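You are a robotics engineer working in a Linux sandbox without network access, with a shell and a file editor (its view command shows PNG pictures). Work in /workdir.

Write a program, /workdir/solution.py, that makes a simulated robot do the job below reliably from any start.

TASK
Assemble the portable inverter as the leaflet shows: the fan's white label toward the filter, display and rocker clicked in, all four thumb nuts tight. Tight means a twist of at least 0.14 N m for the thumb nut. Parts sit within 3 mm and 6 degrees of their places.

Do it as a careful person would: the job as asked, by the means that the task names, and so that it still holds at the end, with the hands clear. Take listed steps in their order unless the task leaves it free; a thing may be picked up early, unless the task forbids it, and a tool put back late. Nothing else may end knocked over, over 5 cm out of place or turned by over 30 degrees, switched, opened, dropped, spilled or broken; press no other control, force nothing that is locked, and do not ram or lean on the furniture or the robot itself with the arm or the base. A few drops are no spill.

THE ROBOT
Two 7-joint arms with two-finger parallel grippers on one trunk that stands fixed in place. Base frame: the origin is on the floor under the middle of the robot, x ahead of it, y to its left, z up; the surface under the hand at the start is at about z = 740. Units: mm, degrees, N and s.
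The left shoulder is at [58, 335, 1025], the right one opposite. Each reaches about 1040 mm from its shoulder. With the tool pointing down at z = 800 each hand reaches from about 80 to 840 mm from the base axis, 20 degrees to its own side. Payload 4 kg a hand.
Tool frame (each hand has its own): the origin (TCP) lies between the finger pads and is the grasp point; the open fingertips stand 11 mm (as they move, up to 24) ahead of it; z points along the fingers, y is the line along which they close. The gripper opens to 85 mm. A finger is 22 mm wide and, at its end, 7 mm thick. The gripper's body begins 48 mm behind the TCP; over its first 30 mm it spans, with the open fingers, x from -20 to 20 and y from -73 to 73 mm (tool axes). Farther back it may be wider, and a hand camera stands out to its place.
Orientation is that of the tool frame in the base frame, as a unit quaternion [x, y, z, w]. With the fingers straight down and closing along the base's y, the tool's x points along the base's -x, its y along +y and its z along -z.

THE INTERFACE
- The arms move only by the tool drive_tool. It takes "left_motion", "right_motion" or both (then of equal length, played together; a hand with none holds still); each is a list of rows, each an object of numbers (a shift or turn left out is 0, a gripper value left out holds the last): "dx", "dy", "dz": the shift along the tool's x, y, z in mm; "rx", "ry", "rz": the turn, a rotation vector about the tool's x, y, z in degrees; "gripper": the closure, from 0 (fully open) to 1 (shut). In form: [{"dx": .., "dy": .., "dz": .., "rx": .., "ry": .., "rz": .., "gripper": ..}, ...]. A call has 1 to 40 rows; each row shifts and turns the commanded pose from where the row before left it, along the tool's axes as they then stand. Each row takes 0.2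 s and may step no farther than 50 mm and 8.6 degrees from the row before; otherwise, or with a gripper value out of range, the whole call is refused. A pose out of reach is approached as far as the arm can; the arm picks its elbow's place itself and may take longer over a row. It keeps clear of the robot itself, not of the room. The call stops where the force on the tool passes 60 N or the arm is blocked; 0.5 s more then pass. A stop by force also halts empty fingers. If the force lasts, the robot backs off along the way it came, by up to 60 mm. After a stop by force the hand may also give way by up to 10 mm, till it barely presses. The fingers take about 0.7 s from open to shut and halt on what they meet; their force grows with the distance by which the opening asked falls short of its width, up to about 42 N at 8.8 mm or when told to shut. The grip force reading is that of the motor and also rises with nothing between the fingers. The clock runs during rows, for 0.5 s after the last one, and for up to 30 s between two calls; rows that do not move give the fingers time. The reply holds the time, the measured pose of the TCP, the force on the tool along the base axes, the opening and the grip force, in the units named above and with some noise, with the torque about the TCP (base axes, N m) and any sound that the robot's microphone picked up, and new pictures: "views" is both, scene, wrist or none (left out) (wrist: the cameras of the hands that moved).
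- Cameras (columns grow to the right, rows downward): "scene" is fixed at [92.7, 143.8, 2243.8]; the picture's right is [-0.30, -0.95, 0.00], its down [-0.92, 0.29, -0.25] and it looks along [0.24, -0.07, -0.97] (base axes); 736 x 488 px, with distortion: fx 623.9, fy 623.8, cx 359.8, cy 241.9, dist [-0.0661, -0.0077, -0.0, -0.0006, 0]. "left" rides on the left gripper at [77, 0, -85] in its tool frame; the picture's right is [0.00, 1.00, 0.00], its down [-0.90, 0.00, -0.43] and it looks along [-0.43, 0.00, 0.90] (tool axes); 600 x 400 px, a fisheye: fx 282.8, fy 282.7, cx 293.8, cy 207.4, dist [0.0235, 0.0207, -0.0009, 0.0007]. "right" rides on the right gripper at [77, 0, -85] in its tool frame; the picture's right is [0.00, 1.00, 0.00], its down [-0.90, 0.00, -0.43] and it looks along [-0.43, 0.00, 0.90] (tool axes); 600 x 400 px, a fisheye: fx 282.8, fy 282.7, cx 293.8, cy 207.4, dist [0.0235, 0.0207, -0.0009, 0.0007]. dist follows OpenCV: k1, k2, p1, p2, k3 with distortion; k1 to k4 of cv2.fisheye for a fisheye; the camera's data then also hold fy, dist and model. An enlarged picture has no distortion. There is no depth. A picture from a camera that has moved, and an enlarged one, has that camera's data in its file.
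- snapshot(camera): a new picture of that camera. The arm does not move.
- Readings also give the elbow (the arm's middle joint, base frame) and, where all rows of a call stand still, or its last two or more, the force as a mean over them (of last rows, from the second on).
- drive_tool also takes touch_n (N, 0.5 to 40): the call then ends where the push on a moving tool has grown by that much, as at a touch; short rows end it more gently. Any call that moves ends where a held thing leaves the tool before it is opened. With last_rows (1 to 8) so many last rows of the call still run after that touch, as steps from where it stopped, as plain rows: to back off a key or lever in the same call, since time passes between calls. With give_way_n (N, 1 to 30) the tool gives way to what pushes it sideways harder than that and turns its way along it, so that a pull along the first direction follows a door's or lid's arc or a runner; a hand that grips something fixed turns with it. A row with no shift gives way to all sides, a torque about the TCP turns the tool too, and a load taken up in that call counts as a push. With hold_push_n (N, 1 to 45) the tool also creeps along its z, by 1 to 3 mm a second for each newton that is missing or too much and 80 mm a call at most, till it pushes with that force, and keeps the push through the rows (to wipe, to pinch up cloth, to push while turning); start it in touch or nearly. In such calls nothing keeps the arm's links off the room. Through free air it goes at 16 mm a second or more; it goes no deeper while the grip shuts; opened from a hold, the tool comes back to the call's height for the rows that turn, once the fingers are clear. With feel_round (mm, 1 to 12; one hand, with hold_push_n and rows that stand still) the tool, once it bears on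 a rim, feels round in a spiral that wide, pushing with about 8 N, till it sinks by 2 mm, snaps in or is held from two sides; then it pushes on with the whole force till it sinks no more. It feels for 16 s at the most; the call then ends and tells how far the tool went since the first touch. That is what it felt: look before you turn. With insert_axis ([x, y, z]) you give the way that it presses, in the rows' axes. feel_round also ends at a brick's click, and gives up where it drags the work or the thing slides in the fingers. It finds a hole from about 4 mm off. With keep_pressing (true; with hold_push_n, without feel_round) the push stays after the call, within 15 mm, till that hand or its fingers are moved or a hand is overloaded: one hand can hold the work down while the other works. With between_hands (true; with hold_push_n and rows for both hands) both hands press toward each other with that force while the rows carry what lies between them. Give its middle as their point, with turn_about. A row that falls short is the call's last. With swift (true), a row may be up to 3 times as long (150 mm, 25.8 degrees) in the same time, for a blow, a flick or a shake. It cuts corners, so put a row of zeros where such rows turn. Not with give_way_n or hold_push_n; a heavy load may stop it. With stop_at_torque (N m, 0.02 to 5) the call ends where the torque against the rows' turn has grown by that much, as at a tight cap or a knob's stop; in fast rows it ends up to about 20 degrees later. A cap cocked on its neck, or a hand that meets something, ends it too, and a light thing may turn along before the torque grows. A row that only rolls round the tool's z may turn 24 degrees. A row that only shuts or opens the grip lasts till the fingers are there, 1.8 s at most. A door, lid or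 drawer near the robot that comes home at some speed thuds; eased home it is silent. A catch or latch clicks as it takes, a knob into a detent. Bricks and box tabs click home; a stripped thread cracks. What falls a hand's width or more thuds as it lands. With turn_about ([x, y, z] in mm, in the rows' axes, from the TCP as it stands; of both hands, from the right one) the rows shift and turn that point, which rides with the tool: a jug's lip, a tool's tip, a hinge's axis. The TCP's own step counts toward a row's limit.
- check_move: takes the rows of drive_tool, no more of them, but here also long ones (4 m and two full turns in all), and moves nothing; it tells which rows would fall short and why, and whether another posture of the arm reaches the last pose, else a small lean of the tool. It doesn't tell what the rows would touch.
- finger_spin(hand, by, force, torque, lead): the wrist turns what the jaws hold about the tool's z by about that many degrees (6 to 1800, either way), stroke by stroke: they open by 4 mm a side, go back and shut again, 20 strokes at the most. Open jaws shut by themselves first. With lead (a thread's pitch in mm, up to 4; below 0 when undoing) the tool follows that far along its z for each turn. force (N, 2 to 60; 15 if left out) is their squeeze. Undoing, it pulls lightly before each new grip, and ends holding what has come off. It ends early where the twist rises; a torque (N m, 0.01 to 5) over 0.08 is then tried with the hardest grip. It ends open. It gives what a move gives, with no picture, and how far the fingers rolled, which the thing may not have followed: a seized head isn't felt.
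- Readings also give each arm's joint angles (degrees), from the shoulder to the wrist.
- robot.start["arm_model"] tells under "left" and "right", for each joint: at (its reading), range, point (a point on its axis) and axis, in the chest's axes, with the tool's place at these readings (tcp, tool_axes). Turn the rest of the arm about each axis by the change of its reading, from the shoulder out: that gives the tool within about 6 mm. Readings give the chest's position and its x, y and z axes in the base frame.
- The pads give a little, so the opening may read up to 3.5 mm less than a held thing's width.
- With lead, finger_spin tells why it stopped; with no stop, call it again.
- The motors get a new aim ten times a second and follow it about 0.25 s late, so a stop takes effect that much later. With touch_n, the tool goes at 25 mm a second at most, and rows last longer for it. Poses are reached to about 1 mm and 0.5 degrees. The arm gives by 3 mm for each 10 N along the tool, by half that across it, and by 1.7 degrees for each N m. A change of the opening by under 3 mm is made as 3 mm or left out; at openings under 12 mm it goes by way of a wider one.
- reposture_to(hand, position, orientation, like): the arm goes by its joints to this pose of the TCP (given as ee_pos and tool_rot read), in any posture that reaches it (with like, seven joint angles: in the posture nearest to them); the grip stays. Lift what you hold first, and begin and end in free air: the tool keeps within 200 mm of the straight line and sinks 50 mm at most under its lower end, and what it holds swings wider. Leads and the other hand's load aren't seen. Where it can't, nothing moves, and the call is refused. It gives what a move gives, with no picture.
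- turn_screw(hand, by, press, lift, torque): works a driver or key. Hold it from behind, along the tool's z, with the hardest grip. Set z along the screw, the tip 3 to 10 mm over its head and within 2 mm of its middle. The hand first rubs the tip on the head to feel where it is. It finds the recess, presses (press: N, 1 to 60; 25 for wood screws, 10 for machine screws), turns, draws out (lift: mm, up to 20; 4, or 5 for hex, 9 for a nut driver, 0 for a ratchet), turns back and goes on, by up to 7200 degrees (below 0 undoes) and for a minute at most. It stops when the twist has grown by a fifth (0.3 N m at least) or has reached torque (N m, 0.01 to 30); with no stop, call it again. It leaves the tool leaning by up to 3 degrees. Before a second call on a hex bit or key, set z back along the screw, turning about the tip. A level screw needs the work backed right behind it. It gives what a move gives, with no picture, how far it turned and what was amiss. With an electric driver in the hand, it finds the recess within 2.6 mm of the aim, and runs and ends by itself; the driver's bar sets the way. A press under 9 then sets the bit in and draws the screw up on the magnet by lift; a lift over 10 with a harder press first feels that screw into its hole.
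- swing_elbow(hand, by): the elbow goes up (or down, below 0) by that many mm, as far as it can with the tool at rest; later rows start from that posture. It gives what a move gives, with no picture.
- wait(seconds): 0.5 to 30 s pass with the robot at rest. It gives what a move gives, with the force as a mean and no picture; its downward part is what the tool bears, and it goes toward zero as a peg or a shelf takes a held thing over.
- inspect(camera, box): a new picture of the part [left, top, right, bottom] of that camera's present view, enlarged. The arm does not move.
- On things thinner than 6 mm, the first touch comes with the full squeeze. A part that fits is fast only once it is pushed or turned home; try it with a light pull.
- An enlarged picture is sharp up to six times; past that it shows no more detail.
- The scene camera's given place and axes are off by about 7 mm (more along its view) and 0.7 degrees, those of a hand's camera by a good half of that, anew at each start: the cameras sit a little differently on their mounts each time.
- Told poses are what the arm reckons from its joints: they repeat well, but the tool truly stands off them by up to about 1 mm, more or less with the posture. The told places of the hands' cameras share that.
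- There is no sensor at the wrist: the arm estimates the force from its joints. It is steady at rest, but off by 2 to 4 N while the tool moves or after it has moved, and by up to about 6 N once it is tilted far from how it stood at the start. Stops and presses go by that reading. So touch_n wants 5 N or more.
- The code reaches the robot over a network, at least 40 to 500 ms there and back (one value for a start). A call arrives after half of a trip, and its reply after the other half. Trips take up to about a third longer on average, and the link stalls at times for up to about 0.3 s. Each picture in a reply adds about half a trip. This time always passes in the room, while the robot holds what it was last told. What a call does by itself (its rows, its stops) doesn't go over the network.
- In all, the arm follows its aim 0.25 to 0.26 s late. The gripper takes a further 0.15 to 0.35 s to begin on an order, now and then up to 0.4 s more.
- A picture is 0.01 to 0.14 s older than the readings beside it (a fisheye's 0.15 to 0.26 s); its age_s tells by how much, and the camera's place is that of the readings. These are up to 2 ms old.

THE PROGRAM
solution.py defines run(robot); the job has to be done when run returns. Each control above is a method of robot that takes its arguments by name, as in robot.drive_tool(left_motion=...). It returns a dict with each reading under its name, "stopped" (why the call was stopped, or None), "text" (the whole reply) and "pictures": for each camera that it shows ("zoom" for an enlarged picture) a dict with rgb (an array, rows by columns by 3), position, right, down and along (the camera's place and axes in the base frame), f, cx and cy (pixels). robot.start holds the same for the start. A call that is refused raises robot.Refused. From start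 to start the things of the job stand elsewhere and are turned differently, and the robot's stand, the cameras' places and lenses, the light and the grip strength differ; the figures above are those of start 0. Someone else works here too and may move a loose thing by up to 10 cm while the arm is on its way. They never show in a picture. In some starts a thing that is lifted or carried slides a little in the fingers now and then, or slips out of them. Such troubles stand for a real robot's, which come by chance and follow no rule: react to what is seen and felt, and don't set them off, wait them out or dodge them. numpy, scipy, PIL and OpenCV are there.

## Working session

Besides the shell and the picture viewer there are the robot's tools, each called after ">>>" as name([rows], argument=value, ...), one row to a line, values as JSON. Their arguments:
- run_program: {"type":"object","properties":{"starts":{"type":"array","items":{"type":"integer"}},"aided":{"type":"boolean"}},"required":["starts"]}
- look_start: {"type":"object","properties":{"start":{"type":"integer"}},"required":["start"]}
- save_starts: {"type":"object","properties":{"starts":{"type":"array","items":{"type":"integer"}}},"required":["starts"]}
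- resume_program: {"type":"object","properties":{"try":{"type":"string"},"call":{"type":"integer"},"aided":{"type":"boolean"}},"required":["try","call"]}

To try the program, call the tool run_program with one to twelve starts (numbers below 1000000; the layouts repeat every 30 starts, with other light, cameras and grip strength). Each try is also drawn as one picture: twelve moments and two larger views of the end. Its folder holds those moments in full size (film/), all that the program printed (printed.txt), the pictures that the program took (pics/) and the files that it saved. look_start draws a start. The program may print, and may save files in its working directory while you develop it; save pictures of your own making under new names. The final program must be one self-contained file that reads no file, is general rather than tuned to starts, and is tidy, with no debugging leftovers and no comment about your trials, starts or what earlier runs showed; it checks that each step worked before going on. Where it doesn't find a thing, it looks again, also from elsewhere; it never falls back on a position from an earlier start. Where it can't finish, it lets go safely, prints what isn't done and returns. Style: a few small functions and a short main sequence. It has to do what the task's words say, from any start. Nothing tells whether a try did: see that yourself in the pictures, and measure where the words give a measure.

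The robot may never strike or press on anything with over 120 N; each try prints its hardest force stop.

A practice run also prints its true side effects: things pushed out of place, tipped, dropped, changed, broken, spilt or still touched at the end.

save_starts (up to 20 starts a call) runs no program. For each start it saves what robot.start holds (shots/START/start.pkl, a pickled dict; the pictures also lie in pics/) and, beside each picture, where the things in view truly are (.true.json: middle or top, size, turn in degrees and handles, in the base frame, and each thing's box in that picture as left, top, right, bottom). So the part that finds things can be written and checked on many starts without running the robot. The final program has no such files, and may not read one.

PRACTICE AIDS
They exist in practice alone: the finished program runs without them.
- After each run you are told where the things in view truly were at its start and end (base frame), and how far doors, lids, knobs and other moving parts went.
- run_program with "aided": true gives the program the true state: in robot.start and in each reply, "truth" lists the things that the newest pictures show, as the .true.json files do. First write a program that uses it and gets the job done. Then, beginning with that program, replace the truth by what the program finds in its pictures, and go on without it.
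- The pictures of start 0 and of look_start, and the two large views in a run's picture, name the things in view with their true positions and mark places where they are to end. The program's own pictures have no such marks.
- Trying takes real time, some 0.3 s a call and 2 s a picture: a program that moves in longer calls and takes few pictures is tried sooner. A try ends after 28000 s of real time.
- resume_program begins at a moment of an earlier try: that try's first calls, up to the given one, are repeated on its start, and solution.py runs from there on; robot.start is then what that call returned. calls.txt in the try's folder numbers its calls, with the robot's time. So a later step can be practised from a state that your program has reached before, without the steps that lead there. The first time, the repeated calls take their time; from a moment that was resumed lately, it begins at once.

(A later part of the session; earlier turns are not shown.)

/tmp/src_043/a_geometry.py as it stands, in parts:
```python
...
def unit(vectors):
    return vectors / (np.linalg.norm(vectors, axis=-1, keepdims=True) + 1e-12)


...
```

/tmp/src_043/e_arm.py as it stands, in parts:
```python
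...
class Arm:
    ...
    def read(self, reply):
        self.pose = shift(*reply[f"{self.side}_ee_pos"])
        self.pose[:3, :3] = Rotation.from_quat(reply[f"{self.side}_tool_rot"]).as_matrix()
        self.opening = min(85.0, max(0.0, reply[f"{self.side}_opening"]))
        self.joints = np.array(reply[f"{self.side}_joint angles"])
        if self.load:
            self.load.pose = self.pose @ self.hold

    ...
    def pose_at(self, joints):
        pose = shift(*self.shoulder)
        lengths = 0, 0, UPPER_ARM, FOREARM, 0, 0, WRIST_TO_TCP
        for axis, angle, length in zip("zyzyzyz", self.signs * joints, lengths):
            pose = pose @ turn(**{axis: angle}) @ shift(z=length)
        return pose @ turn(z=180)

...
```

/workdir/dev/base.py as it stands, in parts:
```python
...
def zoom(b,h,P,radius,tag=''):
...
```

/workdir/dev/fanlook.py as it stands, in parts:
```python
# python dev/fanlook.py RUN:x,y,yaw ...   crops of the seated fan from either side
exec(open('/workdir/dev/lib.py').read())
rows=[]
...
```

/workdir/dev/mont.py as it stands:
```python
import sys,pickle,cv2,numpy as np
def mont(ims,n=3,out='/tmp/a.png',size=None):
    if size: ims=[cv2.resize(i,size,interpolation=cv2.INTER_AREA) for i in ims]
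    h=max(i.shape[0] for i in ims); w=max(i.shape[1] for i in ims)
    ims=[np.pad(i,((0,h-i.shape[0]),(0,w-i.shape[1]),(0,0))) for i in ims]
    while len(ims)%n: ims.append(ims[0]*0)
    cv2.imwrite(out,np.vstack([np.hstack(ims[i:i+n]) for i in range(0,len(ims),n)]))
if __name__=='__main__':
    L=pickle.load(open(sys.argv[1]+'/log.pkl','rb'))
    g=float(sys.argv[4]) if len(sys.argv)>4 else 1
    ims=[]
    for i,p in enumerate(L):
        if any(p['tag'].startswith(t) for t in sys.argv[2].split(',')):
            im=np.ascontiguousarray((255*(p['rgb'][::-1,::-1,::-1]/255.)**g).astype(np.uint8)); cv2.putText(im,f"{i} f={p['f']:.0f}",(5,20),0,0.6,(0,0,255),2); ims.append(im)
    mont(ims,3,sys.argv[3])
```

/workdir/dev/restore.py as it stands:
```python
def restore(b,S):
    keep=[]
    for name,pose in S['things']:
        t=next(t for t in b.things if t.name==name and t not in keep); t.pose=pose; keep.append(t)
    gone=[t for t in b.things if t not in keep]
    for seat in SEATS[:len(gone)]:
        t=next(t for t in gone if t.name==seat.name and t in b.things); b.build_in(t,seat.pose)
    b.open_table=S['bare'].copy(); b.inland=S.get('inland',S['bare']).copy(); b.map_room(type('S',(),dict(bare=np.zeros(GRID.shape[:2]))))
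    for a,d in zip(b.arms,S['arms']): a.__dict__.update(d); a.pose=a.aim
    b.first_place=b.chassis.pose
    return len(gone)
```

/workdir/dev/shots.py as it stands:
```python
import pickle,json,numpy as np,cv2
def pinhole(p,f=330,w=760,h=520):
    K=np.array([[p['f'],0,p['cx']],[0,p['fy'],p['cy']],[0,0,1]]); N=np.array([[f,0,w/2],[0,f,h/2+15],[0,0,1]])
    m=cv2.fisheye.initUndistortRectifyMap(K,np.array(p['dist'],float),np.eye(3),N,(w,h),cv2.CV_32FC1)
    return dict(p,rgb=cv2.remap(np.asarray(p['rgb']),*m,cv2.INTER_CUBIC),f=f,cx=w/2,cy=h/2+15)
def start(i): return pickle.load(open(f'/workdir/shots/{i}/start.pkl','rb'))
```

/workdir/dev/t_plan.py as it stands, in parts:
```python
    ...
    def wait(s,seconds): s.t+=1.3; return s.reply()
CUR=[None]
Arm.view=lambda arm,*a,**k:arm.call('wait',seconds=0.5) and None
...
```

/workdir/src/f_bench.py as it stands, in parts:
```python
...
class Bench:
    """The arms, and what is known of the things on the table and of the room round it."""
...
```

```bash
cd /workdir && export OMP_NUM_THREADS=1 OPENBLAS_NUM_THREADS=1 && sed -i 's/^CUR=\[None\]/CUR=[None]; comes_free=lambda b,a:True/' dev/t_plan.py && (timeout 560 python dev/t_rail.py 0 2 > /tmp/r0.txt 2>&1 &  timeout 560 python dev/t_rail.py 1 2 > /tmp/r1.txt 2>&1; wait); cat /tmp/r0.txt /tmp/r1.txt | cut -c1-170 | head -130
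```

```text
ok L00 0 -116   rail [r w8 t26 e94 [l w16 t35 e92 > t55 e108 j40 air] > t0 e96 j-110]
ok L00 0 -90   rail [l w8 t0 e103 [r w16 t62 e70 > t40 e112 j-114 air] > t15 e75 j59]
ok L00 1 -116   rail [l w8 t30 e30 [r w16 t47 e99 > t45 e112 j3 air] > t0 e49 j49]
ok L00 1 -90   rail [l w8 t0 e77 [r w16 t27 e106 > t65 e103 j-140 air] > t15 e57 j60]
ok L02 0 -116   rail [r w8 t30 e45 [l w16 t28 e101 > t66 e108 j-120 air] > t0 e69 j61]
ok L02 0 -90   rail [l w8 t0 e64 [r w16 t59 e88 > t32 e111 j124 air] > t0 e78 j-124]
ok L02 1 -116   rail [r w8 t26 e109 [l w16 t56 e115 > t39 e93 j3 air] > t0 e80 j53]
ok L02 1 -90   rail [r w8 t0 e89 [l w16 t41 e89 > t54 e113 j-138 air] > t0 e80 j53]
ok L04 0 -116   rail [l w8 t26 e33 [r w16 t49 e89 > t43 e102 j-2 air] > t15 e42 j85]
ok L04 0 -90   rail [l w8 t0 e75 [r w16 t63 e105 > t32 e111 j124 air] > t15 e42 j85]
ok L04 1 -116   rail [l w8 t26 e115 [r w16 t62 e70 > t40 e112 j-114 air] > t15 e69 j89]
ok L04 1 -90   rail [r w8 t0 e71 [l w16 t35 e92 > t55 e108 j-140 air] > t0 e85 j-138]
ok L06 0 -116   rail [r w8 t30 e44 [l w16 t28 e91 > t66 e98 j-128 air] > t0 e79 j65]
ok L06 0 -90   rail [l w8 t0 e79 [r w16 t59 e88 > t32 e111 j-56 air] > t0 e64 j-133]
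ok L06 1 -116   rail [r w8 t26 e110 [l w16 t56 e115 > t39 e111 j6 air] > t0 e96 j62]
ok L06 1 -90   rail [l w8 t0 e99 [r w16 t59 e77 > t32 e114 j109 air] > t0 e88 j-134]
ok L08 0 -116   rail [l w8 t26 e103 [r w16 t59 e77 > t32 e114 j-71 air] > t0 e65 j73]
ok L08 0 -90   rail [r w8 t0 e71 [l w16 t35 e92 > t55 e108 j40 air] > t0 e79 j-135]
ok L08 1 -116   rail [l w8 t30 e38 [r w16 t49 e106 > t45 e106 j3 air] > t15 e41 j84]
ok L08 1 -90   rail [l w8 t0 e67 [r w16 t49 e89 > t43 e102 j-2 air] > t15 e41 j84]
ok L10 0 -116   rail [r w8 t30 e34 [l w16 t28 e91 > t66 e98 j-128 air] > t0 e55 j68]
ok L10 0 -90   rail [r w8 t0 e42 [l w16 t35 e92 > t55 e108 j-140 air] > t0 e55 j68]
ok L10 1 -116   rail [r w8 t26 e109 [l w16 t56 e115 > t39 e111 j6 air] > t0 e76 j66]
ok L10 1 -90   rail [l w8 t0 e86 [r w16 t26 e78 > t65 e112 j-134 air] > t0 e77 j-135]
ok L12 0 -116   rail [l w8 t36 e21 [r w16 t70 e116 > t21 e99 j139 air] > t0 e40 j-110]
ok L12 0 -90   rail [l w8 t0 e49 [r w16 t63 e105 > t32 e111 j124 air] > t15 e45 j80]
ok L12 1 -116   rail [l w8 t26 e89 [r w16 t59 e88 > t32 e111 j-56 air] > t0 e60 j64]
ok L12 1 -90   rail [l w8 t0 e80 [r w16 t47 e69 > t43 e114 j-4 air] > t0 e60 j-116]
ok L14 0 -116   rail [l w8 t30 e33 [r w16 t47 e99 > t45 e112 j3 air] > t0 e36 j55]
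ok L14 0 -90   rail [l w8 t0 e77 [r w16 t49 e89 > t43 e102 j-2 air] > t15 e45 j64]
ok L14 1 -116   rail [r w8 t26 e92 [l w16 t35 e92 > t55 e108 j40 air] > t0 e95 j-115]
ok L14 1 -90   rail [l w8 t0 e103 [r w16 t62 e70 > t40 e112 j66 air] > t15 e67 j64]
ok L16 0 -116   rail [r w8 t26 e106 [l w16 t35 e92 > t55 e108 j40 air] > t0 e97 j-122]
ok L16 0 -90   rail [r w8 t0 e84 [l w16 t35 e92 > t55 e108 j40 air] > t0 e97 j-122]
ok L16 1 -116   rail [l w8 t30 e45 [r w16 t47 e99 > t45 e112 j3 air] > t0 e63 j56]
ok L16 1 -90   rail [r w8 t0 e57 [l w16 t41 e89 > t54 e113 j-138 air] > t0 e81 j-117]
ok L18 0 -116   rail [r w8 t26 e91 [l w16 t35 e92 > t55 e108 j40 air] > t0 e86 j-100]
ok L18 0 -90   rail [r w8 t0 e74 [l w16 t35 e92 > t55 e108 j40 air] > t0 e86 j-100]
ok L18 1 -116   rail [r w8 t39 e43 [l w16 t28 e107 > t63 e96 j-135 air] > t0 e67 j83]
ok L18 1 -90   rail [r w8 t0 e51 [l w16 t41 e89 > t54 e113 j-138 air] > t0 e66 j-99]
ok L20 0 -116   rail [l w8 t39 e30 [r w16 t45 e117 > t61 e106 j-127 air] > t15 e54 j59]
ok L20 0 -90   rail [l w8 t0 e74 [r w16 t49 e89 > t43 e102 j-2 air] > t15 e48 j56]
ok L20 1 -116   rail [r w8 t26 e86 [l w16 t56 e115 > t39 e111 j6 air] > t0 e95 j74]
ok L20 1 -90   rail [l w8 t0 e101 [r w16 t62 e70 > t40 e112 j66 air] > t15 e67 j54]
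FAIL no hand gets at the rail @mount>fetch>make_room L22 0 -116   rail
ok L22 0 -90   rail [l w8 t0 e50 > t0 e89 j-113] [r w8 t0 e74 [l w16 t56 e115 > t39 e93 j3 air] > t0 e54 j-102]
ok L22 1 -116   rail [r w8 t26 e68 [l w16 t35 e92 > t55 e108 j40 air] > t0 e77 j-103]
ok L22 1 -90   rail [l w8 t0 e84 [r w16 t19 e90 > t82 e93 j107 air] > t30 e54 j77]
ok L24 0 -116   rail [l w8 t30 e48 [r w16 t47 e99 > t45 e112 j3 air] > t0 e63 j51]
ok L24 0 -90   rail [r w8 t0 e58 [l w16 t41 e89 > t54 e113 j-138 air] > t0 e85 j-114]
ok L24 1 -116   rail [r w8 t26 e103 [l w16 t35 e92 > t55 e108 j40 air] > t0 e101 j-117]
ok L24 1 -90   rail [l w8 t0 e105 [r w16 t59 e77 > t32 e114 j-71 air] > t0 e79 j46]
FAIL no hand gets at the rail @mount>fetch>make_room L26 0 -116   rail [l w14 t0 e78 > t0 e86 j-3]
ok L26 0 -90   rail [l w8 t0 e47 [r w16 t54 e108 > t43 e102 j-2 air] > t30 e44 j71]
ok L26 1 -116   rail [r w8 t30 e88 [l w16 t78 e102 > t13 e79 j-52 air] > t0 e76 j82]
ok L26 1 -90   rail [l w8 t0 e82 [r w16 t62 e70 > t40 e112 j66 air] > t15 e46 j50]
ok L28 0 -116   rail [l w8 t30 e57 [r w16 t59 e98 > t31 e108 j-35 air] > t0 e75 j-131]
ok L28 0 -90   rail [r w8 t0 e71 [l w16 t35 e107 > t55 e105 j-142 air] > t0 e90 j64]
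ok L28 1 -116   rail [r w8 t26 e110 [l w16 t56 e115 > t39 e111 j6 air] > t0 e105 j60]
ok L28 1 -90   rail [l w8 t0 e109 [r w16 t59 e77 > t32 e114 j109 air] > t0 e89 j-136]
ok L01 0 -116   rail [r w8 t26 e86 [l w16 t56 e115 > t39 e93 j3 air] > t0 e56 j64]
ok L01 0 -90   rail [r w8 t0 e76 [l w16 t35 e92 > t55 e108 j40 air] > t0 e56 j-116]
ok L01 1 -116   rail [r w8 t34 e25 [l w16 t35 e109 > t72 e79 j-128 air] > t15 e42 j82]
ok L01 1 -90   rail [r w8 t0 e43 [l w16 t57 e95 > t34 e114 j132 air] > t15 e39 j79]
ok L03 0 -116   rail [l w8 t26 e39 [r w16 t59 e88 > t32 e111 j-56 air] > t0 e75 j-100]
ok L03 0 -90   rail [r w8 t0 e67 [l w16 t35 e92 > t55 e108 j40 air] > t0 e64 j33]
ok L03 1 -116   rail [l w8 t26 e100 [r w16 t47 e69 > t43 e114 j-4 air] > t0 e94 j-101]
ok L03 1 -90   rail [l w8 t0 e88 [r w16 t47 e69 > t43 e114 j-4 air] > t0 e94 j-101]
ok L05 0 -116   rail [l w8 t39 e34 [r w16 t45 e117 > t61 e106 j-127 air] > t15 e44 j78]
ok L05 0 -90   rail [l w8 t0 e65 [r w16 t27 e106 > t65 e103 j-140 air] > t15 e40 j75]
ok L05 1 -116   rail [l w8 t26 e106 [r w16 t59 e77 > t32 e114 j-71 air] > t0 e62 j69]
ok L05 1 -90   rail [r w8 t0 e68 [l w16 t35 e92 > t55 e108 j-140 air] > t0 e79 j-130]
ok L07 0 -116   rail [r w8 t39 e38 [l w16 t28 e107 > t63 e96 j-135 air] > t0 e74 j87]
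ok L07 0 -90   rail [r w8 t0 e43 [l w16 t35 e107 > t55 e105 j-142 air] > t0 e74 j84]
ok L07 1 -116   rail [r w8 t30 e101 [l w16 t78 e102 > t13 e79 j-52 air] > t0 e92 j83]
ok L07 1 -90   rail [l w8 t0 e98 [r w16 t62 e70 > t40 e112 j66 air] > t15 e72 j43]
ok L09 0 -116   rail [l w8 t26 e97 [r w16 t59 e88 > t32 e111 j-56 air] > t0 e58 j54]
ok L09 0 -90   rail [r w8 t0 e71 [l w16 t35 e92 > t55 e108 j40 air] > t0 e71 j-118]
ok L09 1 -116   rail [l w8 t34 e21 [r w16 t32 e105 > t61 e113 j-122 air] > t0 e43 j62]
ok L09 1 -90   rail [l w8 t0 e41 [r w16 t47 e81 > t43 e109 j-2 air] > t0 e43 j62]
ok L11 0 -116   rail [r w8 t39 e37 [l w16 t28 e107 > t63 e96 j-135 air] > t0 e65 j88]
ok L11 0 -90   rail [r w8 t0 e42 [l w16 t35 e107 > t55 e105 j-142 air] > t0 e64 j85]
ok L11 1 -116   rail [r w8 t30 e101 [l w16 t78 e102 > t13 e79 j-52 air] > t0 e85 j85]
ok L11 1 -90   rail [l w8 t0 e90 [r w16 t59 e77 > t32 e114 j109 air] > t0 e63 j33]
ok L13 0 -116   rail [l w8 t46 e33 > t51 e92 j112] [r w8 t26 e72 [l w16 t46 e81 > t47 e110 j4 air] > t0 e60 j77]
ok L13 0 -90   rail [l w8 t0 e57 [r w16 t54 e108 > t43 e102 j-2 air] > t30 e45 j76]
ok L13 1 -116   rail [r w8 t26 e78 [l w16 t56 e115 > t39 e111 j6 air] > t0 e81 j75]
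ok L13 1 -90   rail [l w8 t0 e89 [r w16 t62 e70 > t40 e112 j66 air] > t15 e51 j57]
ok L15 0 -116   rail [r w8 t30 e38 [l w16 t49 e77 > t42 e108 j144 air] > t0 e88 j-119]
ok L15 0 -90   rail [r w8 t0 e67 [l w16 t41 e89 > t54 e113 j-138 air] > t0 e88 j-119]
ok L15 1 -116   rail [r w8 t26 e111 [l w16 t35 e92 > t55 e108 j40 air] > t0 e103 j-124]
ok L15 1 -90   rail [r w8 t0 e91 [l w16 t35 e92 > t55 e108 j-140 air] > t0 e103 j-124]
ok L17 0 -116   rail [r w8 t26 e106 [l w16 t35 e92 > t55 e108 j40 air] > t0 e102 j-117]
ok L17 0 -90   rail [r w8 t0 e88 [l w16 t35 e92 > t55 e108 j40 air] > t0 e102 j-117]
ok L17 1 -116   rail [l w8 t30 e49 [r w16 t47 e99 > t45 e112 j3 air] > t0 e70 j48]
ok L17 1 -90   rail [r w8 t0 e66 [l w16 t41 e89 > t54 e113 j-138 air] > t0 e86 j-113]
ok L19 0 -116   rail [r w8 t51 e33 [l w16 t32 e105 > t72 e89 j-131 air] > t15 e45 j80]
ok L19 0 -90   rail [r w8 t0 e51 [l w16 t57 e95 > t34 e114 j132 air] > t15 e42 j78]
ok L19 1 -116   rail [r w8 t26 e92 [l w16 t56 e115 > t39 e93 j3 air] > t0 e57 j62]
ok L19 1 -90   rail [r w8 t0 e65 [l w16 t41 e89 > t54 e113 j-138 air] > t0 e57 j62]
ok L21 0 -116   rail [r w8 t36 e30 [l w16 t28 e114 > t63 e108 j-127 air] > t0 e41 j84]
ok L21 0 -90   rail [r w8 t0 e40 [l w16 t57 e95 > t34 e114 j132 air] > t15 e43 j93]
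ok L21 1 -116   rail [r w8 t26 e90 [l w16 t35 e92 > t55 e108 j40 air] > t0 e66 j-101]
ok L21 1 -90   rail [r w8 t0 e69 [l w16 t35 e92 > t55 e108 j-140 air] > t0 e66 j-101]
FAIL no hand gets at the rail @mount>fetch>make_room L23 0 -116   rail [l w14 t0 e55 > t0 e61 j-25]
ok L23 0 -90   rail [r w8 t30 e44 [l w16 t28 e112 > t63 e96 j-135 air] > t0 e44 j82]
ok L23 1 -116   rail [r w8 t26 e81 [l w16 t36 e92 > t57 e95 j18 air] > t0 e67 j-103]
ok L23 1 -90   rail [r w8 t0 e53 [l w16 t35 e102 > t55 e112 j-141 air] > t0 e67 j-103]
ok L25 0 -116   rail [r w8 t30 e33 [l w16 t49 e77 > t42 e108 j144 air] > t0 e70 j-130]
ok L25 0 -90   rail [r w8 t0 e60 [l w16 t35 e92 > t55 e108 j40 air] > t0 e70 j50]
ok L25 1 -116   rail [l w8 t26 e116 [r w16 t47 e69 > t43 e114 j-4 air] > t0 e89 j-121]
ok L25 1 -90   rail [r w8 t0 e87 [l w16 t41 e89 > t54 e113 j-138 air] > t0 e85 j45]
ok L27 0 -116   rail [r w8 t26 e89 [l w16 t56 e115 > t39 e93 j3 air] > t0 e81 j63]
ok L27 0 -90   rail [r w8 t0 e84 [l w16 t35 e92 > t55 e108 j40 air] > t0 e81 j-117]
ok L27 1 -116   rail [r w8 t39 e34 [l w16 t28 e110 > t63 e108 j-127 air] > t0 e65 j69]
ok L27 1 -90   rail [r w8 t0 e58 [l w16 t41 e89 > t54 e113 j-138 air] > t0 e62 j-113]
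ok L29 0 -116   rail [l w8 t30 e40 [r w16 t47 e99 > t45 e112 j3 air] > t0 e47 j64]
ok L29 0 -90   rail [l w8 t0 e71 [r w16 t59 e98 > t32 e114 j-71 air] > t0 e47 j-116]
ok L29 1 -116   rail [l w8 t30 e94 [r w16 t47 e89 > t45 e106 j3 air] > t0 e62 j-123]
ok L29 1 -90   rail [r w8 t0 e74 [l w16 t35 e92 > t55 e108 j-140 air] > t0 e92 j-126]
```

```bash
cd /workdir && export OMP_NUM_THREADS=1 OPENBLAS_NUM_THREADS=1 && (THIN=8 timeout 560 python dev/t_rail.py 0 2 > /tmp/r0.txt 2>&1 &  THIN=8 timeout 560 python dev/t_rail.py 1 2 > /tmp/r1.txt 2>&1; wait); cat /tmp/r0.txt /tmp/r1.txt | wc -l;  cat /tmp/r0.txt /tmp/r1.txt | grep -E "FAIL|LEAN|!!" | cut -c1-190 | head -40; cat src/c_edges.py | sed -n 1,80p
```

```text
120
ok L22 0 -116   rail LEAN -32 [  5. -11.   4.] [-0.5   0.87  0.  ] 41 [r w8 t27 e26 [l w16 t28 e107 > t63 e96 j-135 air] > t0 e56 j80]
ok L26 0 -116   rail LEAN 24 [-50.  -6.   4.] [-0.  1.  0.] 29 [l w8 t2 e41 [r w16 t35 e103 > t65 e93 j-143 air] > t30 e44 j71]
ok L13 0 -116   rail LEAN 16 [-50.  -6.   4.] [-0.  1.  0.] 22 [l w8 t10 e32 [r w16 t35 e103 > t65 e93 j-143 air] > t30 e45 j76]
ok L23 0 -116   rail LEAN -16 [  5. -11.   4.] [-0.5   0.87  0.  ] 25 [r w8 t30 e22 [l w16 t28 e112 > t63 e96 j-135 air] > t0 e44 j82]

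# ---------------------------------------------------------------- fitting shapes to pictures

def camera_pose(picture):
    pose = np.eye(4)
    pose[:3] = np.stack([picture[key] for key in ("right", "down", "along", "position")], 1)
    return pose


def sample(image, pixels, outside=0):
    flat = np.asarray(pixels, np.float32).reshape(-1, 2)
    padded = np.pad(flat, ((0, 1024 - len(flat) % 1024), (0, 0))).reshape(-1, 1024, 2)
    values = cv2.remap(image, padded, None, cv2.INTER_LINEAR, borderValue=outside)
    return values.reshape(-1, *image.shape[2:])[:len(flat)].reshape(pixels.shape[:-1] + image.shape[2:])


class View:
    """An enlarged picture, with its camera's pose and the tints that the table has in it."""

    def __init__(self, picture, pose, table_tint=None):
        self.focal, self.centre = picture["f"], np.array([picture["cx"], picture["cy"]])
        self.pose, self.table_tint = pose, table_tint
        self.shade = 0.0  # by how much the hand's shadow may darken what it shows
        self.image = cv2.GaussianBlur(np.asarray(picture["rgb"], np.float32), (0, 0), 0.7)
        slopes = np.linalg.norm(self.image[::4, 2:] - self.image[::4, :-2], axis=2) / 2
        self.grain = max(1.5, 2.2 * float(np.percentile(slopes, 40)))
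        self.open = np.pad(np.ones_like(self.image[4:-4, 4:-4, 0]), 4)

    def block(self, pose, shape):
        """Marks what the shape hides as out of sight."""
        for corners in apply(pose, shape.corners).reshape(-1, 8, 3):
            if ((corners - self.eye) @ self.pose[:3, 2]).min() > 1:
                cv2.fillConvexPoly(self.open, cv2.convexHull(self.project(corners).astype(np.int32)), 0)

    @property
    def eye(self):
        return self.pose[:3, 3]

    def tints(self):
        """Brightness, red against blue, and green against both, as logarithms."""
        mix = np.float32([[1 / 3, 1 / 3, 1 / 3], [1, 0, -1], [-0.5, 1, -0.5]])
        return np.log(cv2.GaussianBlur(self.image, (0, 0), 0.8) + 6) @ mix.T

    def distances(self):
        """For eight directions, quarter pixels to the nearest edge that runs that way."""
        dx, dy = cv2.Sobel(self.image, -1, 1, 0), cv2.Sobel(self.image, -1, 0, 1)
        edges = cv2.Canny(np.int16(dx), np.int16(dy), 7 * self.grain, 12 * self.grain, L2gradient=True) > 0
        doubled = np.angle(np.sum((dy[edges] - 1j * dx[edges]) ** 2, axis=1))
        maps = np.ones((8, *edges.shape), np.uint8)
        for sector, blank in enumerate(maps):
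            blank[edges] = np.cos(doubled - sector * np.pi / 4) < 0.77
            blank[:] = 4 * np.minimum(cv2.distanceTransform(blank, cv2.DIST_L2, 3), 63)
        return maps

    def project(self, points):
        local = (points - self.eye) @ self.pose[:3, :3]
        return self.centre + self.focal * local[..., :2] / np.maximum(local[..., 2:], 1)

    def sees(self, points, others=()):
        seen = sample(self.open, self.project(points)) > 0.99
        for pose, shape in others:
            seen[seen] = ~hidden(points[seen], self.eye, pose, shape, 0.5)
        return seen


def marks_from(view, shape, pose):
    """Places and directions of the shape's marks, round outlines as this view has them."""
    points, ways = apply(pose, shape.marks[:, :3]), shape.marks[:, 3:6] @ pose[:3, :3].T
    return points + shape.marks[:, 9:] * unit(np.cross(ways, points - view.eye)), ways


def visible_marks(view, shape, pose, others=()):
    points, ways = marks_from(view, shape, pose)
    sights, normals = unit(points - view.eye), shape.marks[:, 6:9] @ pose[:3, :3].T
    end_on = np.abs((sights * ways).sum(1)) > 0.97
    edge_on = np.abs((sights * normals).sum(1)) < 0.25 * normals.any(1)
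    seen = view.sees(points, others) & ~end_on & ~edge_on
    seen[seen] = ~hidden(points[seen], view.eye, pose, shape, -0.05)
```

```bash
cd /workdir && cat src/d_find.py
```

```text
# ---------------------------------------------------------------- finding things

ANY = (-9, 9)
NEUTRAL = ((-0.5, -0.12), (-0.12, 0.01))
COLOURS = {  # ranges of the three tints, less those of the table
    "table": ((-0.75, 0.45), (-0.09, 0.13), (-0.045, 0.045)),
    "pale": ((-0.55, 9), (-0.5, -0.1), (-0.12, 0.0)),
    "grey": ((-0.55, 0.3), (-0.5, -0.22), (-0.12, 0.0)),
    "dull": ((-9, 0.15), *NEUTRAL),
    "mesh": ((-9, 0.6), *NEUTRAL),
    "dark": ((-9, -0.35), (-0.55, -0.05), (-0.14, 0.04)),
    "shade": ((-9, -0.15), ANY, ANY),
    "black": ((-9, -0.7), ANY, ANY),
    "label": ((-0.6, 9), ANY, ANY),
    "blue": (ANY, (-9, -0.6), ANY),
    "mint": ((-0.4, 9), (-0.36, -0.12), (-0.015, 0.16)),
    "green": (ANY, (-0.9, 0.0), (0.04, 9)),
    "yellow": (ANY, (0.25, 9), (0.08, 9)),
    "red": (ANY, (0.0, 9), (-9, -0.16)),
}
CELL = 3.0
GRID = np.stack(np.meshgrid(np.arange(200, 1000, CELL), np.arange(-720, 780, CELL), indexing="ij"), -1)


def looks(view, colour, pixels):
    """From 0 to 1, how well these pixels match a colour."""
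    tints = sample(view.tints, pixels) - view.table_tint
    low, high = np.float32(COLOURS[colour]).T
    low[0] -= view.shade
    inside = np.clip(0.5 + np.minimum(tints - low, high - tints) / np.float32([0.25, 0.06, 0.03]), 0, 1)
    return inside[..., 0] * inside[..., 1] * inside[..., 2]


def table_tint(views):
    """The tints of the bare table, the commonest warm colour in the views."""
    tints = np.vstack([view.tints[::5, ::5].reshape(-1, 3) for view in views])
    tints = tints[(tints[:, 0] > 4) & (np.abs(tints[:, 1] - 0.25) < 0.45) & (np.abs(tints[:, 2]) < 0.15)]
    warm = tints[:, 1] > np.percentile(tints[:, 1], 85) - 0.07
    return np.median(tints[warm], axis=0)


def first_hits(shape, pose, starts, ends):
    """For rays that meet the shape: which rays, where, and on what colour."""
    shares = entries(apply(inverse(pose), starts), apply(inverse(pose), ends), shape.boxes)
    hit = np.isfinite(shares.min(1))
    points = (starts + (ends - starts) * np.where(hit, shares.min(1), 0)[:, None])[hit]
    return hit, points, np.array(shape.colours)[shares.argmin(1)[hit]]


def near_side(view, shape, pose, others):
    """Points on the shape's side toward the view, their colours, and which of them are in sight."""
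    steps = np.linspace(-shape.radius, shape.radius, 36)
    ends = apply(pose, shape.middle) + np.stack(np.meshgrid(steps, steps), -1).reshape(-1, 2) @ view.pose[:3, :2].T
    _, points, colours = first_hits(shape, pose, view.eye, ends)
    return points, colours, view.sees(points, others)


def likeness(views, shape, pose, others=()):
    """From 0 to 1, how well the views show the shape's colours at this pose."""
    matches = {}
    for view in views:
        points, colours, seen = near_side(view, shape, pose, others)
        for colour in set(colours[seen]) - {""}:
            matches.setdefault(colour, []).extend(looks(view, colour, view.project(points[seen & (colours == colour)])))
    weights = [min(len(values), 15) * len(values) ** 0.25 for values in matches.values()]
    logs = [math.log(0.05 + 0.95 * np.mean(values)) for values in matches.values()]
    return math.exp(np.average(logs, weights=weights)) if matches else 0.0


def top_pattern(shape, rest):
    """Weighted (point, colour) samples of a lying shape and the table round it, as seen from above."""
    steps, pitch = np.linspace(-shape.radius - 9, shape.radius + 9, 90, retstep=True)
    plane = np.stack(np.meshgrid(steps, steps, TABLE_Z), -1).reshape(-1, 3)
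    hit, points, colours = first_hits(shape, shape.lying(rest), plane + (0, 0, 300), plane)
    outside = ndimage.distance_transform_edt(~hit.reshape(90, 90)).ravel() * pitch
    groups = {colour: points[colours == colour] for colour in sorted(set(colours) - {""})}
    shares = {colour: len(group) ** 0.3 for colour, group in groups.items()}
    groups["table"], shares["table"] = plane[(outside > 4) & (outside < 9)], 0.7 * sum(shares.values())
    pattern = []
    for colour, group in groups.items():
        chosen = np.random.default_rng(0).permutation(group)[:30]
        pattern += [(point, colour, shares[colour] / sum(shares.values()) / len(chosen)) for point in chosen]
    return pattern


class Survey:
    """Views of the table, laid out as maps of how much each cell looks like a colour at a height."""

    def __init__(self, views):
        self.views = views
        self.bare = self.layer("table", TABLE_Z)[0]

    def layer(self, colour, z):
        """The best and the mean match over the views that show each cell."""
        points = np.dstack([GRID, np.full(GRID.shape[:2], z)])
        best, total, count = np.zeros((3, *GRID.shape[:2]), np.float32)
        for view in self.views:
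            pixels = view.project(points)
            seen = sample(view.open, pixels)
            match = seen * looks(view, colour, pixels)
            best, total, count = np.maximum(best, match), total + match, count + seen
        return best, total / np.maximum(count, 1)

    def guesses(self, shape, rest, taken, barred, count=5):
        """The likeliest poses for the shape lying that way, outside the cells that are taken or barred."""
        border = int(shape.radius * 1.5 / CELL) + 6

        @functools.cache
        def layer(colour, z):
            match = self.bare if colour == "table" else sum(self.layer(colour, z)) / 2 * (1 - 0.7 * self.bare)
            return np.pad(np.where(taken, np.float32(0.6 * (colour == "table")), match * ~barred), border)

        pattern, (rows, columns) = top_pattern(shape, rest), self.bare.shape
        scores, yaws = np.zeros((2, rows, columns), np.float32)
        for yaw in np.linspace(0, 360, 4 * int(4 + shape.radius / 9), endpoint=False):
            score, turned = np.zeros_like(scores), turn(z=yaw)
            for point, colour, weight in pattern:
                i, j = np.rint(apply(turned, point)[:2] / CELL).astype(int) + border
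                score += np.float32(weight) * layer(colour, 8 * round(point[2] / 8))[i:i + rows, j:j + columns]
            yaws[score > scores] = yaw
            scores = np.maximum(scores, score)
        scores[ndimage.maximum_filter(barred, 5)] = 0
        for _ in range(count):
            peak = np.unravel_index(scores.argmax(), scores.shape)
            if scores[peak] > 0.5:
                yield shape.lying(rest, *GRID[peak], yaws[peak])
            scores[np.linalg.norm(GRID - GRID[peak], axis=2) < 20] = 0


def on_open_table(views, shape, pose, others):
    """From 0 to 1, how much of what is seen just round the shape is bare table."""
    centre, size, angle = cv2.minAreaRect(np.float32(apply(pose, shape.corners)[:, :2]))
    outline = np.insert(cv2.boxPoints((centre, np.add(size, 14).tolist(), angle)), 2, TABLE_Z, axis=1)
    points = np.linspace(outline, np.roll(outline, 1, 0), 10, endpoint=False).reshape(-1, 3)
    matches = [looks(view, "table", view.project(points[view.sees(points, [*others, (pose, shape)])]))
               for view in views]
    return np.mean(np.hstack([*matches, np.ones(8)]))


def best_views(views, shape, pose, count=3):
    """The views that show most of the shape, the nearer ones first."""
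    corners = apply(pose, shape.corners)
    merits = [view.sees(corners).mean() ** 2 / math.dist(view.eye, corners.mean(0)) for view in views]
    return [views[i] for i in np.argsort(merits)[::-1][:count] if merits[i] > 0] or views[:1]


def recognise(views, shape, pose, spans, others=()):
    """Fits the shape near a pose, either way round; the support also counts the colours on and round it."""
    views, fits = best_views(views, shape, pose), []
    about = [moved(pose, middle_of(shape, pose), (0, 0, 0, 0, 0, 180))] * (len(shape.symmetries) == 1)
    for guess in (pose, *([pose @ twin for twin in shape.twins] or about)):
        found = fit(views, shape, guess, spans, others)
        shown = max(near_side(view, shape, found.pose, others)[2].mean() for view in views)
        setting = min(1.0, 4 * shown, 0.25 + on_open_table(views, shape, found.pose, others))
        fits.append(Fit(found.pose, found.support * likeness(views, shape, found.pose, others) * setting))
    best = max(fits)
    if shape.round and best.pose[2, 2] * pose[2, 2] < -0.5:  # only a sharp look tells which way up it stands
        return Fit(best.pose @ shape.twins[0], best.support)
    return best


def footprint(pairs, grown=0):
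    """The cells under these (pose, shape) pairs."""
    cells = np.zeros(GRID.shape[:2], np.uint8)
    for pose, shape in pairs:
        corners = (apply(pose, shape.corners)[:, :2] - GRID[0, 0]) / CELL
        cv2.fillConvexPoly(cells, cv2.convexHull(np.rint(corners[:, ::-1]).astype(np.int32)), 1)
    return ndimage.maximum_filter(cells, 2 * round(grown / CELL) + 1) > 0


def at_cells(cells, points):
    return sample(np.float32(cells), (points[:, 1::-1] - GRID[0, 0, ::-1]) / CELL)


def oddness(view, shape, others, ground):
    """Quarter-size maps: from 1 where the shape's colours show unexplained to -1 where it can't be; and depth."""
    pixels = np.stack(np.meshgrid(*(np.arange(0, size, 4) for size in view.open.shape[::-1])), -1)
    rays = np.insert((pixels - view.centre) / view.focal, 2, 1, axis=2).reshape(-1, 3) @ view.pose[:3, :3].T
    ends = view.eye + rays * (TABLE_Z - view.eye[2]) / np.minimum(rays[:, 2:], -0.01)
    match = {colour: looks(view, colour, pixels).ravel() for colour in COLOURS} | {"": np.ones(len(ends))}
    known, depth = 1 - at_cells(ground, ends), np.linalg.norm(ends - view.eye, axis=1)
    for pose, other in others:
        hit, points, colours = first_hits(other, pose, view.eye, ends)
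        depth[hit] = np.minimum(depth[hit], np.linalg.norm(points - view.eye, axis=1))
        for colour in set(colours):
            which = np.flatnonzero(hit)[colours == colour]
            known[which] = np.maximum(known[which], match[colour][which])
    main = {colour for box, colour in zip(shape.boxes, shape.colours) if np.median(box[1] - box[0]) > 8}
    alike = np.max([match[colour] for colour in main], axis=0) * (1 - match["table"])
    known, alike, depth = np.float32([known, alike, depth]).reshape(3, *pixels.shape[:2])
    known = ndimage.maximum_filter(known, 3)
    return alike * (1 - known) - (1 - alike) * (1 - 0.4 * known), depth


class Oddities:
    """What views show that may be a missing shape, however it has fallen."""

    def __init__(self, views, shape, others, inland):
        ground = ndimage.binary_erosion(inland, iterations=2)
        self.shape, self.maps = shape, {view: oddness(view, shape, others, ground) for view in views}
        self.inland = ndimage.binary_erosion(ground, iterations=5)
        self.vacant = self.inland & ~footprint(others)

    def at(self, view, points):
        """Whether a view shows these points, and how odd they look in it."""
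        (odd, depth), pixels = self.maps[view], view.project(points)
        shown = sample(view.open, pixels) * (np.linalg.norm(points - view.eye, axis=-1) < sample(depth, pixels / 4) + 3)
        return np.array([shown, shown * sample(odd, pixels / 4)])

    def spots(self, count, around, reach):
        """The likeliest (score, place) of its middle; table near by that no view shows counts a little."""
        points = np.array([np.insert(GRID, 2, TABLE_Z + z, axis=2) for z in range(6, 120, 12)])
        near = np.exp(-0.5 * (np.linalg.norm(GRID - around[:2], axis=2) / reach) ** 2)
        seen, total = sum(self.at(view, points) for view in self.maps)
        total[0] += 0.2 * self.vacant
        blur = np.median(np.ptp(self.shape.corners, 0)) / 5 / CELL
        scores = ndimage.gaussian_filter(np.maximum(total / (seen + 1), 0) * self.inland, (0, blur, blur)) * near
        for _ in range(count):
            spot = points[np.unravel_index(scores.argmax(), scores.shape)]
            if scores.max() > 0.1:
                yield scores.max(), spot
            scores[:, np.linalg.norm(GRID - spot[:2], axis=2) < self.shape.radius + 30] = 0

    def poses(self, spot, count=20):
        """Different poses near a spot at which its outline covers most of what is odd."""
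        random, hull = np.random.default_rng(0), spatial.ConvexHull(self.shape.corners - self.shape.middle)
        triangles = hull.points[hull.simplices]
        areas = np.cumsum(np.linalg.norm(np.cross(*np.diff(triangles, axis=1).transpose(1, 0, 2)), axis=1))
        chosen = np.searchsorted(areas / areas[-1], np.linspace(0, 1, 160))
        points = np.einsum("ij,ijk->ik", random.dirichlet((1, 1, 1), 160), triangles[chosen])

        def cover(middles, turns):
            back = turns.inv().as_matrix()
            placed, normals = points @ back + middles[:, None], hull.equations[chosen, :3] @ back
            covers = -np.maximum(TABLE_Z - placed[..., 2], 0).sum(1)
            for view in self.maps:
                sights = (view.eye - middles) / math.dist(view.eye, spot)
                sizes = np.einsum("ijk,ik->ij", normals, sights / np.linalg.norm(sights, axis=1, keepdims=True) ** 3)
                covers += (self.at(view, placed)[1] * np.maximum(sizes, 0)).sum(1)
            return covers

        middles, turns = np.tile(spot, (3000, 1)), Rotation.random(3000, 0)
        best = np.argsort(-cover(middles, turns))[:150]
        for size in np.geomspace(0.25, 0.03, 14):
            nudges = random.normal(size=(2, 150, 20, 3)) * size * (np.arange(20) > 0)[:, None]
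            turns = Rotation.from_rotvec(nudges[0].reshape(-1, 3)) * turns[np.repeat(best, 20)]
            steps = nudges[1].reshape(-1, 3) * (np.ptp(hull.points, 0) + self.shape.radius / 2) / 3
            middles = np.repeat(middles[best], 20, 0) + turns.apply(steps)
            covers = cover(middles, turns)
            best = covers.reshape(150, 20).argmax(1) + 20 * np.arange(150)
        ranked = (shift(*middles[i]) @ turn(*turns[i].as_rotvec(degrees=True)) for i in best[np.argsort(-covers[best])])
        return self.shape.distinct(pose @ shift(*-self.shape.middle) for pose in ranked)[:count]
```

```bash
cd /workdir && export OMP_NUM_THREADS=1 OPENBLAS_NUM_THREADS=1 && n=$(grep -n "Trouble: the chassis is not where" runs/046_start393/log.txt | cut -d: -f1); sed -n "$((n-32)),$((n+1))p" runs/046_start393/log.txt | cut -c1-260; python -c "
import cv2,glob
print({cv2.imread(f).shape for f in glob.glob('runs/046_start393/pics/*zoom.png')[:30]})"
```

```text
MEM survey (338, 480) 206
== STEP 1 rail call=455 t=946.0 real=973 cpu=206
TAKE rail right w=16.2 tilt=31 cost=6.1 lean=0 grip=[-12.01   0.   -16.5    0.   -30.     0.  ]
  #456 t=952.1 repost l   p=[378.9, 235.7, 1075.6] F=[0.3, 1.8, -0.1] op=85.3/0.0 [-11  -6  -3 113 -29  66 -98]  
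  #457 t=962.9 repost r   p=[448.6, -83.2, 902.1] F=[-0.7, -0.4, 2.0] op=85.3/0.1 [52 34  0 97 34 63 40]  
  FIT refit rail v[459] s=0.95 c=0.99 n=[140] d=[-0.08 -1.04  0.87  3.45 -0.17 -0.01]
  #460 t=965.8 drive_ r 1  p=[448.6, -83.2, 902.1] F=[-0.6, -0.4, 2.0] op=25.5/0.1   
  #461 t=967.7 drive_ r 6  p=[450.1, -82.4, 797.1] F=[0.9, 0.0, 2.3] op=25.5/0.1   
  FIT refit rail v[463] s=0.94 c=1.00 n=[160] d=[ 0.58  1.06 -1.15 -3.51  0.16  0.05]
  #464 t=969.9 drive_ r 1  p=[449.0, -84.1, 795.5] F=[0.2, -0.6, 1.5] op=25.5/0.1   
  #465 t=971.9 drive_ r 7 {'touch_n': 8.0} p=[457.6, -95.0, 773.7] F=[0.1, -0.6, 1.9] op=25.5/0.1   
  #466 t=973.3 drive_ r 1  p=[457.1, -94.5, 774.1] F=[0.2, -0.6, 1.9] op=16.0/35.9   
  #467 t=975.1 drive_ r 5  p=[457.8, -93.9, 809.4] F=[0.1, 0.1, 2.6] op=16.0/35.9   
  #468 t=976.7 drive_ r 5  p=[456.7, -94.6, 915.8] F=[-0.2, -0.3, 1.3] op=16.0/36.0   
  #469 t=982.4 repost r   p=[421.4, -26.0, 1003.3] F=[1.3, 1.0, -0.1] op=16.0/36.5 [  8  24   0 111 -63  64  99]  
  FIT refit rail v[471] s=0.78 c=0.98 n=[71] d=[-0.3  -0.29  0.16  0.04 -0.2  -0.09]
  #472 t=987.0 repost l   p=[476.4, 148.0, 1044.1] F=[2.7, 4.7, 1.8] op=85.3/0.0 [-14  47  -1  94 -65 103 -59]  
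  #473 t=988.2 drive_ l 3  p=[466.7, 109.4, 1041.6] F=[4.4, 5.0, 1.2] op=85.3/0.0   
  FIT refit rail v[475] s=0.76 c=0.97 n=[181] d=[ 0.53  0.07 -1.06  0.    0.    0.  ]
  #476 t=991.5 drive_ l 1  p=[466.7, 109.4, 1041.6] F=[4.4, 5.0, 1.1] op=24.8/0.0   
  #477 t=992.9 drive_ l 4  p=[451.8, 48.3, 1037.8] F=[2.9, 5.5, 1.3] op=24.8/0.1   
  FIT refit rail v[479] s=0.81 c=1.00 n=[151] d=[-0.12  0.16  0.49  0.    0.   -0.  ]
  #480 t=995.1 drive_ l 1  p=[451.3, 45.7, 1037.5] F=[3.2, 6.2, 1.1] op=24.8/0.1   
  #481 t=997.1 drive_ l 7 {'touch_n': 8.0} p=[445.5, 21.5, 1035.7] F=[2.9, 5.8, 1.2] op=24.8/0.1   
  #482 t=998.3 drive_ l 1  p=[445.6, 21.5, 1035.4] F=[3.2, 5.4, 2.1] op=16.0/34.8   
  #483 t=999.7 drive_ r 1  p=[421.2, -25.9, 1003.5] F=[1.6, 1.5, 0.1] op=24.8/0.1   
  #484 t=1000.9 drive_ r 3  p=[423.6, -48.6, 1020.5] F=[1.8, 1.5, -0.2] op=24.8/0.1   
  #485 t=1002.1 drive_ r 3  p=[429.3, -97.0, 1056.0] F=[2.5, 0.6, -0.3] op=24.8/0.1   
  #486 t=1011.6 repost r   p=[378.9, -352.5, 1076.2] F=[1.7, 0.7, 0.1] op=24.8/0.0 [-20  -1  11 109 -28  76 -79]  
  #487 t=1013.1 drive_ r 1  p=[379.6, -352.1, 1076.1] F=[1.5, 0.9, 0.8] op=85.3/0.1   
  #488 t=1021.4 repost l   p=[477.9, -36.7, 907.9] F=[0.9, 1.1, -0.4] op=16.0/34.6 [ 37  32   1  91 -11  45  39]  
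  FIT refit chassis v[490] s=0.40 c=0.79 n=[272] d=[13.98  5.9   0.    0.    0.   -0.2 ]
Trouble: the chassis is not where it should be
WHERE persist > mount > find_place > refit
{(600, 600, 3)}
```

```bash
cd /workdir && export OMP_NUM_THREADS=1 OPENBLAS_NUM_THREADS=1 && sed -n '484,491p' runs/046_start393/calls.txt | cut -c1-300; ls runs | tail -40 | tr '\n' ' '; df -h /workdir | tail -1
```

```text
484 1000.9 s drive_tool
485 1002.1 s drive_tool
486 1011.6 s reposture_to
487 1013.1 s drive_tool
488 1021.4 s reposture_to
489 1022.5 s wait
490 1022.5 s inspect
491 1027.2 s reposture_to
042_start362 042_start363 042_start365 042_start367 042_start368 042_start369 042_start373 042_start377 042_start382 042_start383 042_start385 043_start390 043_start394 043_start396 043_start400 043_start401 043_start402 043_start404 043_start405 043_start408 043_start410 044_start391 044_start393 044_start397 044_start403 044_start406 044_start407 044_start409 044_start411 044_start416 044_start419 045_start403 046_start390 046_start393 046_start396 046_start402 046_start403 046_start407 046_start411 046_start416 /dev/vda        252G   11G   71G  13% /
```

```bash
cd /workdir && export OMP_NUM_THREADS=1 OPENBLAS_NUM_THREADS=1 && cat > /tmp/sw.py <<'E'
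exec(open('/workdir/dev/lib.py').read())
import re
b=Bench(FakeRobot); A={a.side[0]:a for a in b.arms}; R=[]
for f in glob.glob('runs/04[0-6]*/log.txt')+glob.glob('runs/03*/log.txt'):
    J={}; last=None
    for l in open(f):
        m=re.match(r'\s+#(\d+) t=([\d.]+) (\w+) (\w) (.*?)p=(\[.*?\])',l)
        if not m: continue
        n,t,k,h=int(m[1]),float(m[2]),m[3],m[4]; p=np.array(eval(m[6]))
        if k=='repost':
            j=np.array(list(map(int,re.findall(r'-?\d+',l[l.rindex('[',0,l.index('op=')+40):].split(']')[0]))))
            if h in J and last and last[0]==n-1 and np.linalg.norm(J[h][1]-J[h][2])<4 and len(j)==7:
                P=np.array([A[h].pose_at(q)[:3,3] for q in np.linspace(J[h][0],j,30)])
                d=unit(P[-1]-P[0]); off=np.linalg.norm(np.cross(P-P[0],d),axis=1).max()
                R.append((t-last[1],*np.abs(j-J[h][0]),np.linalg.norm(np.diff(P,axis=0),axis=1).sum(),off,min(P[0,2],P[-1,2])-P[:,2].min()))
            J[h]=[j,p,p]
        elif h in J: J[h][2]=p
        last=(n,t)
R=np.array(R); print(len(R)); np.save('/tmp/sw.npy',R)
import itertools
X=np.c_[np.ones(len(R)),R[:,1:8].max(1),R[:,8]]
c=np.linalg.lstsq(X,R[:,0],rcond=None)[0]; print(c,np.percentile(R[:,0]-X@c,[1,10,50,90,99]))
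for r in R[np.random.default_rng(0).permutation(len(R))[:40]]: print(r.round(1))
E
python /tmp/sw.py
```

```text
3522
[1.77 0.04 0.01] [-5.68 -3.84 -1.41  7.81 17.27]
[  3.    7.   21.    1.   34.   27.   36.   39.  162.7   8.6   0. ]
[  3.8  61.   27.    4.   14.   27.   22.   39.  379.   42.3   0. ]
[ 6.5 26.  14.   3.  30.  29.  17.  77.  71.5  6.3  2.6]
[  2.3  34.    6.    2.   19.    1.   30.   25.  334.7  30.9   0. ]
[ 1.5  4.   7.   3.   9.   1.   3.   2.  59.6  1.4  0. ]
[ 1.8  2.   7.   1.  10.   0.   3.   1.  54.5  1.   0. ]
[ 4.8 22.  18.   5.  32.  31.  21.  70.  68.1  2.6  0. ]
[ 1.5  3.   5.   3.   7.   1.   2.   2.  35.9  0.5  0. ]
[  5.2   3.   12.    1.   23.    1.   12.   90.  101.5   2.5   0. ]
[ 4.8 20.  21.   2.  38.  31.  29.  62.  68.9  3.1  0. ]
[  5.1  19.   19.    5.   35.   29.   20.   70.  103.3   6.3   0. ]
[ 12.2  31.   43.    0.   47.    1.    0.    1.  447.1  56.    0. ]
[  4.3   8.   22.    1.   36.   32.   24.   65.  149.9   2.7   0. ]
[ 13.2  29.    7.    1.   20.    1.   32.   30.  279.   23.8   0. ]
[ 12.2  55.    0.    0.   33.    2.   37.    6.  437.7  60.2   0. ]
[ 24.1  31.    2.    3.   36.    3.   38.   29.  280.2  28.4   0. ]
[ 1.5  5.   7.   2.  11.   0.   3.   1.  73.4  1.9  0. ]
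[  3.7  20.   22.    2.    5.   29.   15.   56.  189.6   3.3   0. ]
[  5.4  16.   16.   10.   30.   29.   12.   89.  103.1   8.4   0. ]
[ 6.5 31.  12.   4.  29.  28.  17.  80.  96.3  6.2  0.5]
[ 19.4  21.   18.    0.    4.    2.   18.   19.  293.   19.2   0. ]
[ 2.1  5.   3.   2.   5.   1.   1.   0.  53.9  1.   0. ]
[  3.5   5.   21.    2.   37.   30.   32.   51.  107.9   3.9   0. ]
[ 17.6  38.   10.    1.    9.    2.   24.   33.  341.9  31.9   0. ]
[  5.4  20.   16.    6.   30.   29.   12.   89.  103.3   8.8   0. ]
[ 1.3  6.   3.   2.   5.   1.   2.   1.  59.2  1.1  0. ]
[ 17.1   6.    9.    3.   43.    0.   39.   22.  173.5  14.1   0. ]
[ 1.4  4.   5.   2.   6.   0.   2.   0.  52.8  1.   0. ]
[ 1.7  2.   7.   1.  10.   0.   3.   1.  54.4  1.   0. ]
[ 14.9  29.    3.    0.   16.    1.   23.   12.  288.1  21.3   0. ]
[ 1.8  2.   8.   1.  12.   0.   3.   1.  63.7  1.2  0. ]
[  4.   11.   21.    4.   36.   30.   31.   52.  109.1   3.3   0. ]
[ 1.3  2.   8.   1.  10.   0.   3.   1.  55.7  1.2  0. ]
[  4.8  83.   26.    0.    3.   26.   30.    4.  455.4  61.1   0. ]
[  3.6   1.   21.    6.   36.   29.   31.   51.  107.2   3.6   0. ]
[  2.4   1.    0.    5.   22.    0.   26.   15.  125.1   6.3   0. ]
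[  3.3  31.   40.    0.   36.    2.   10.   46.  457.8  53.    0. ]
[  2.9   6.   21.    1.   39.   27.   39.   40.  163.9  10.    0. ]
[ 1.4  5.   4.   1.   7.   1.   3.   0.  52.6  1.   0. ]
[  3.1   9.   11.    9.   41.    0.   35.   42.  208.6  16.    0. ]
```

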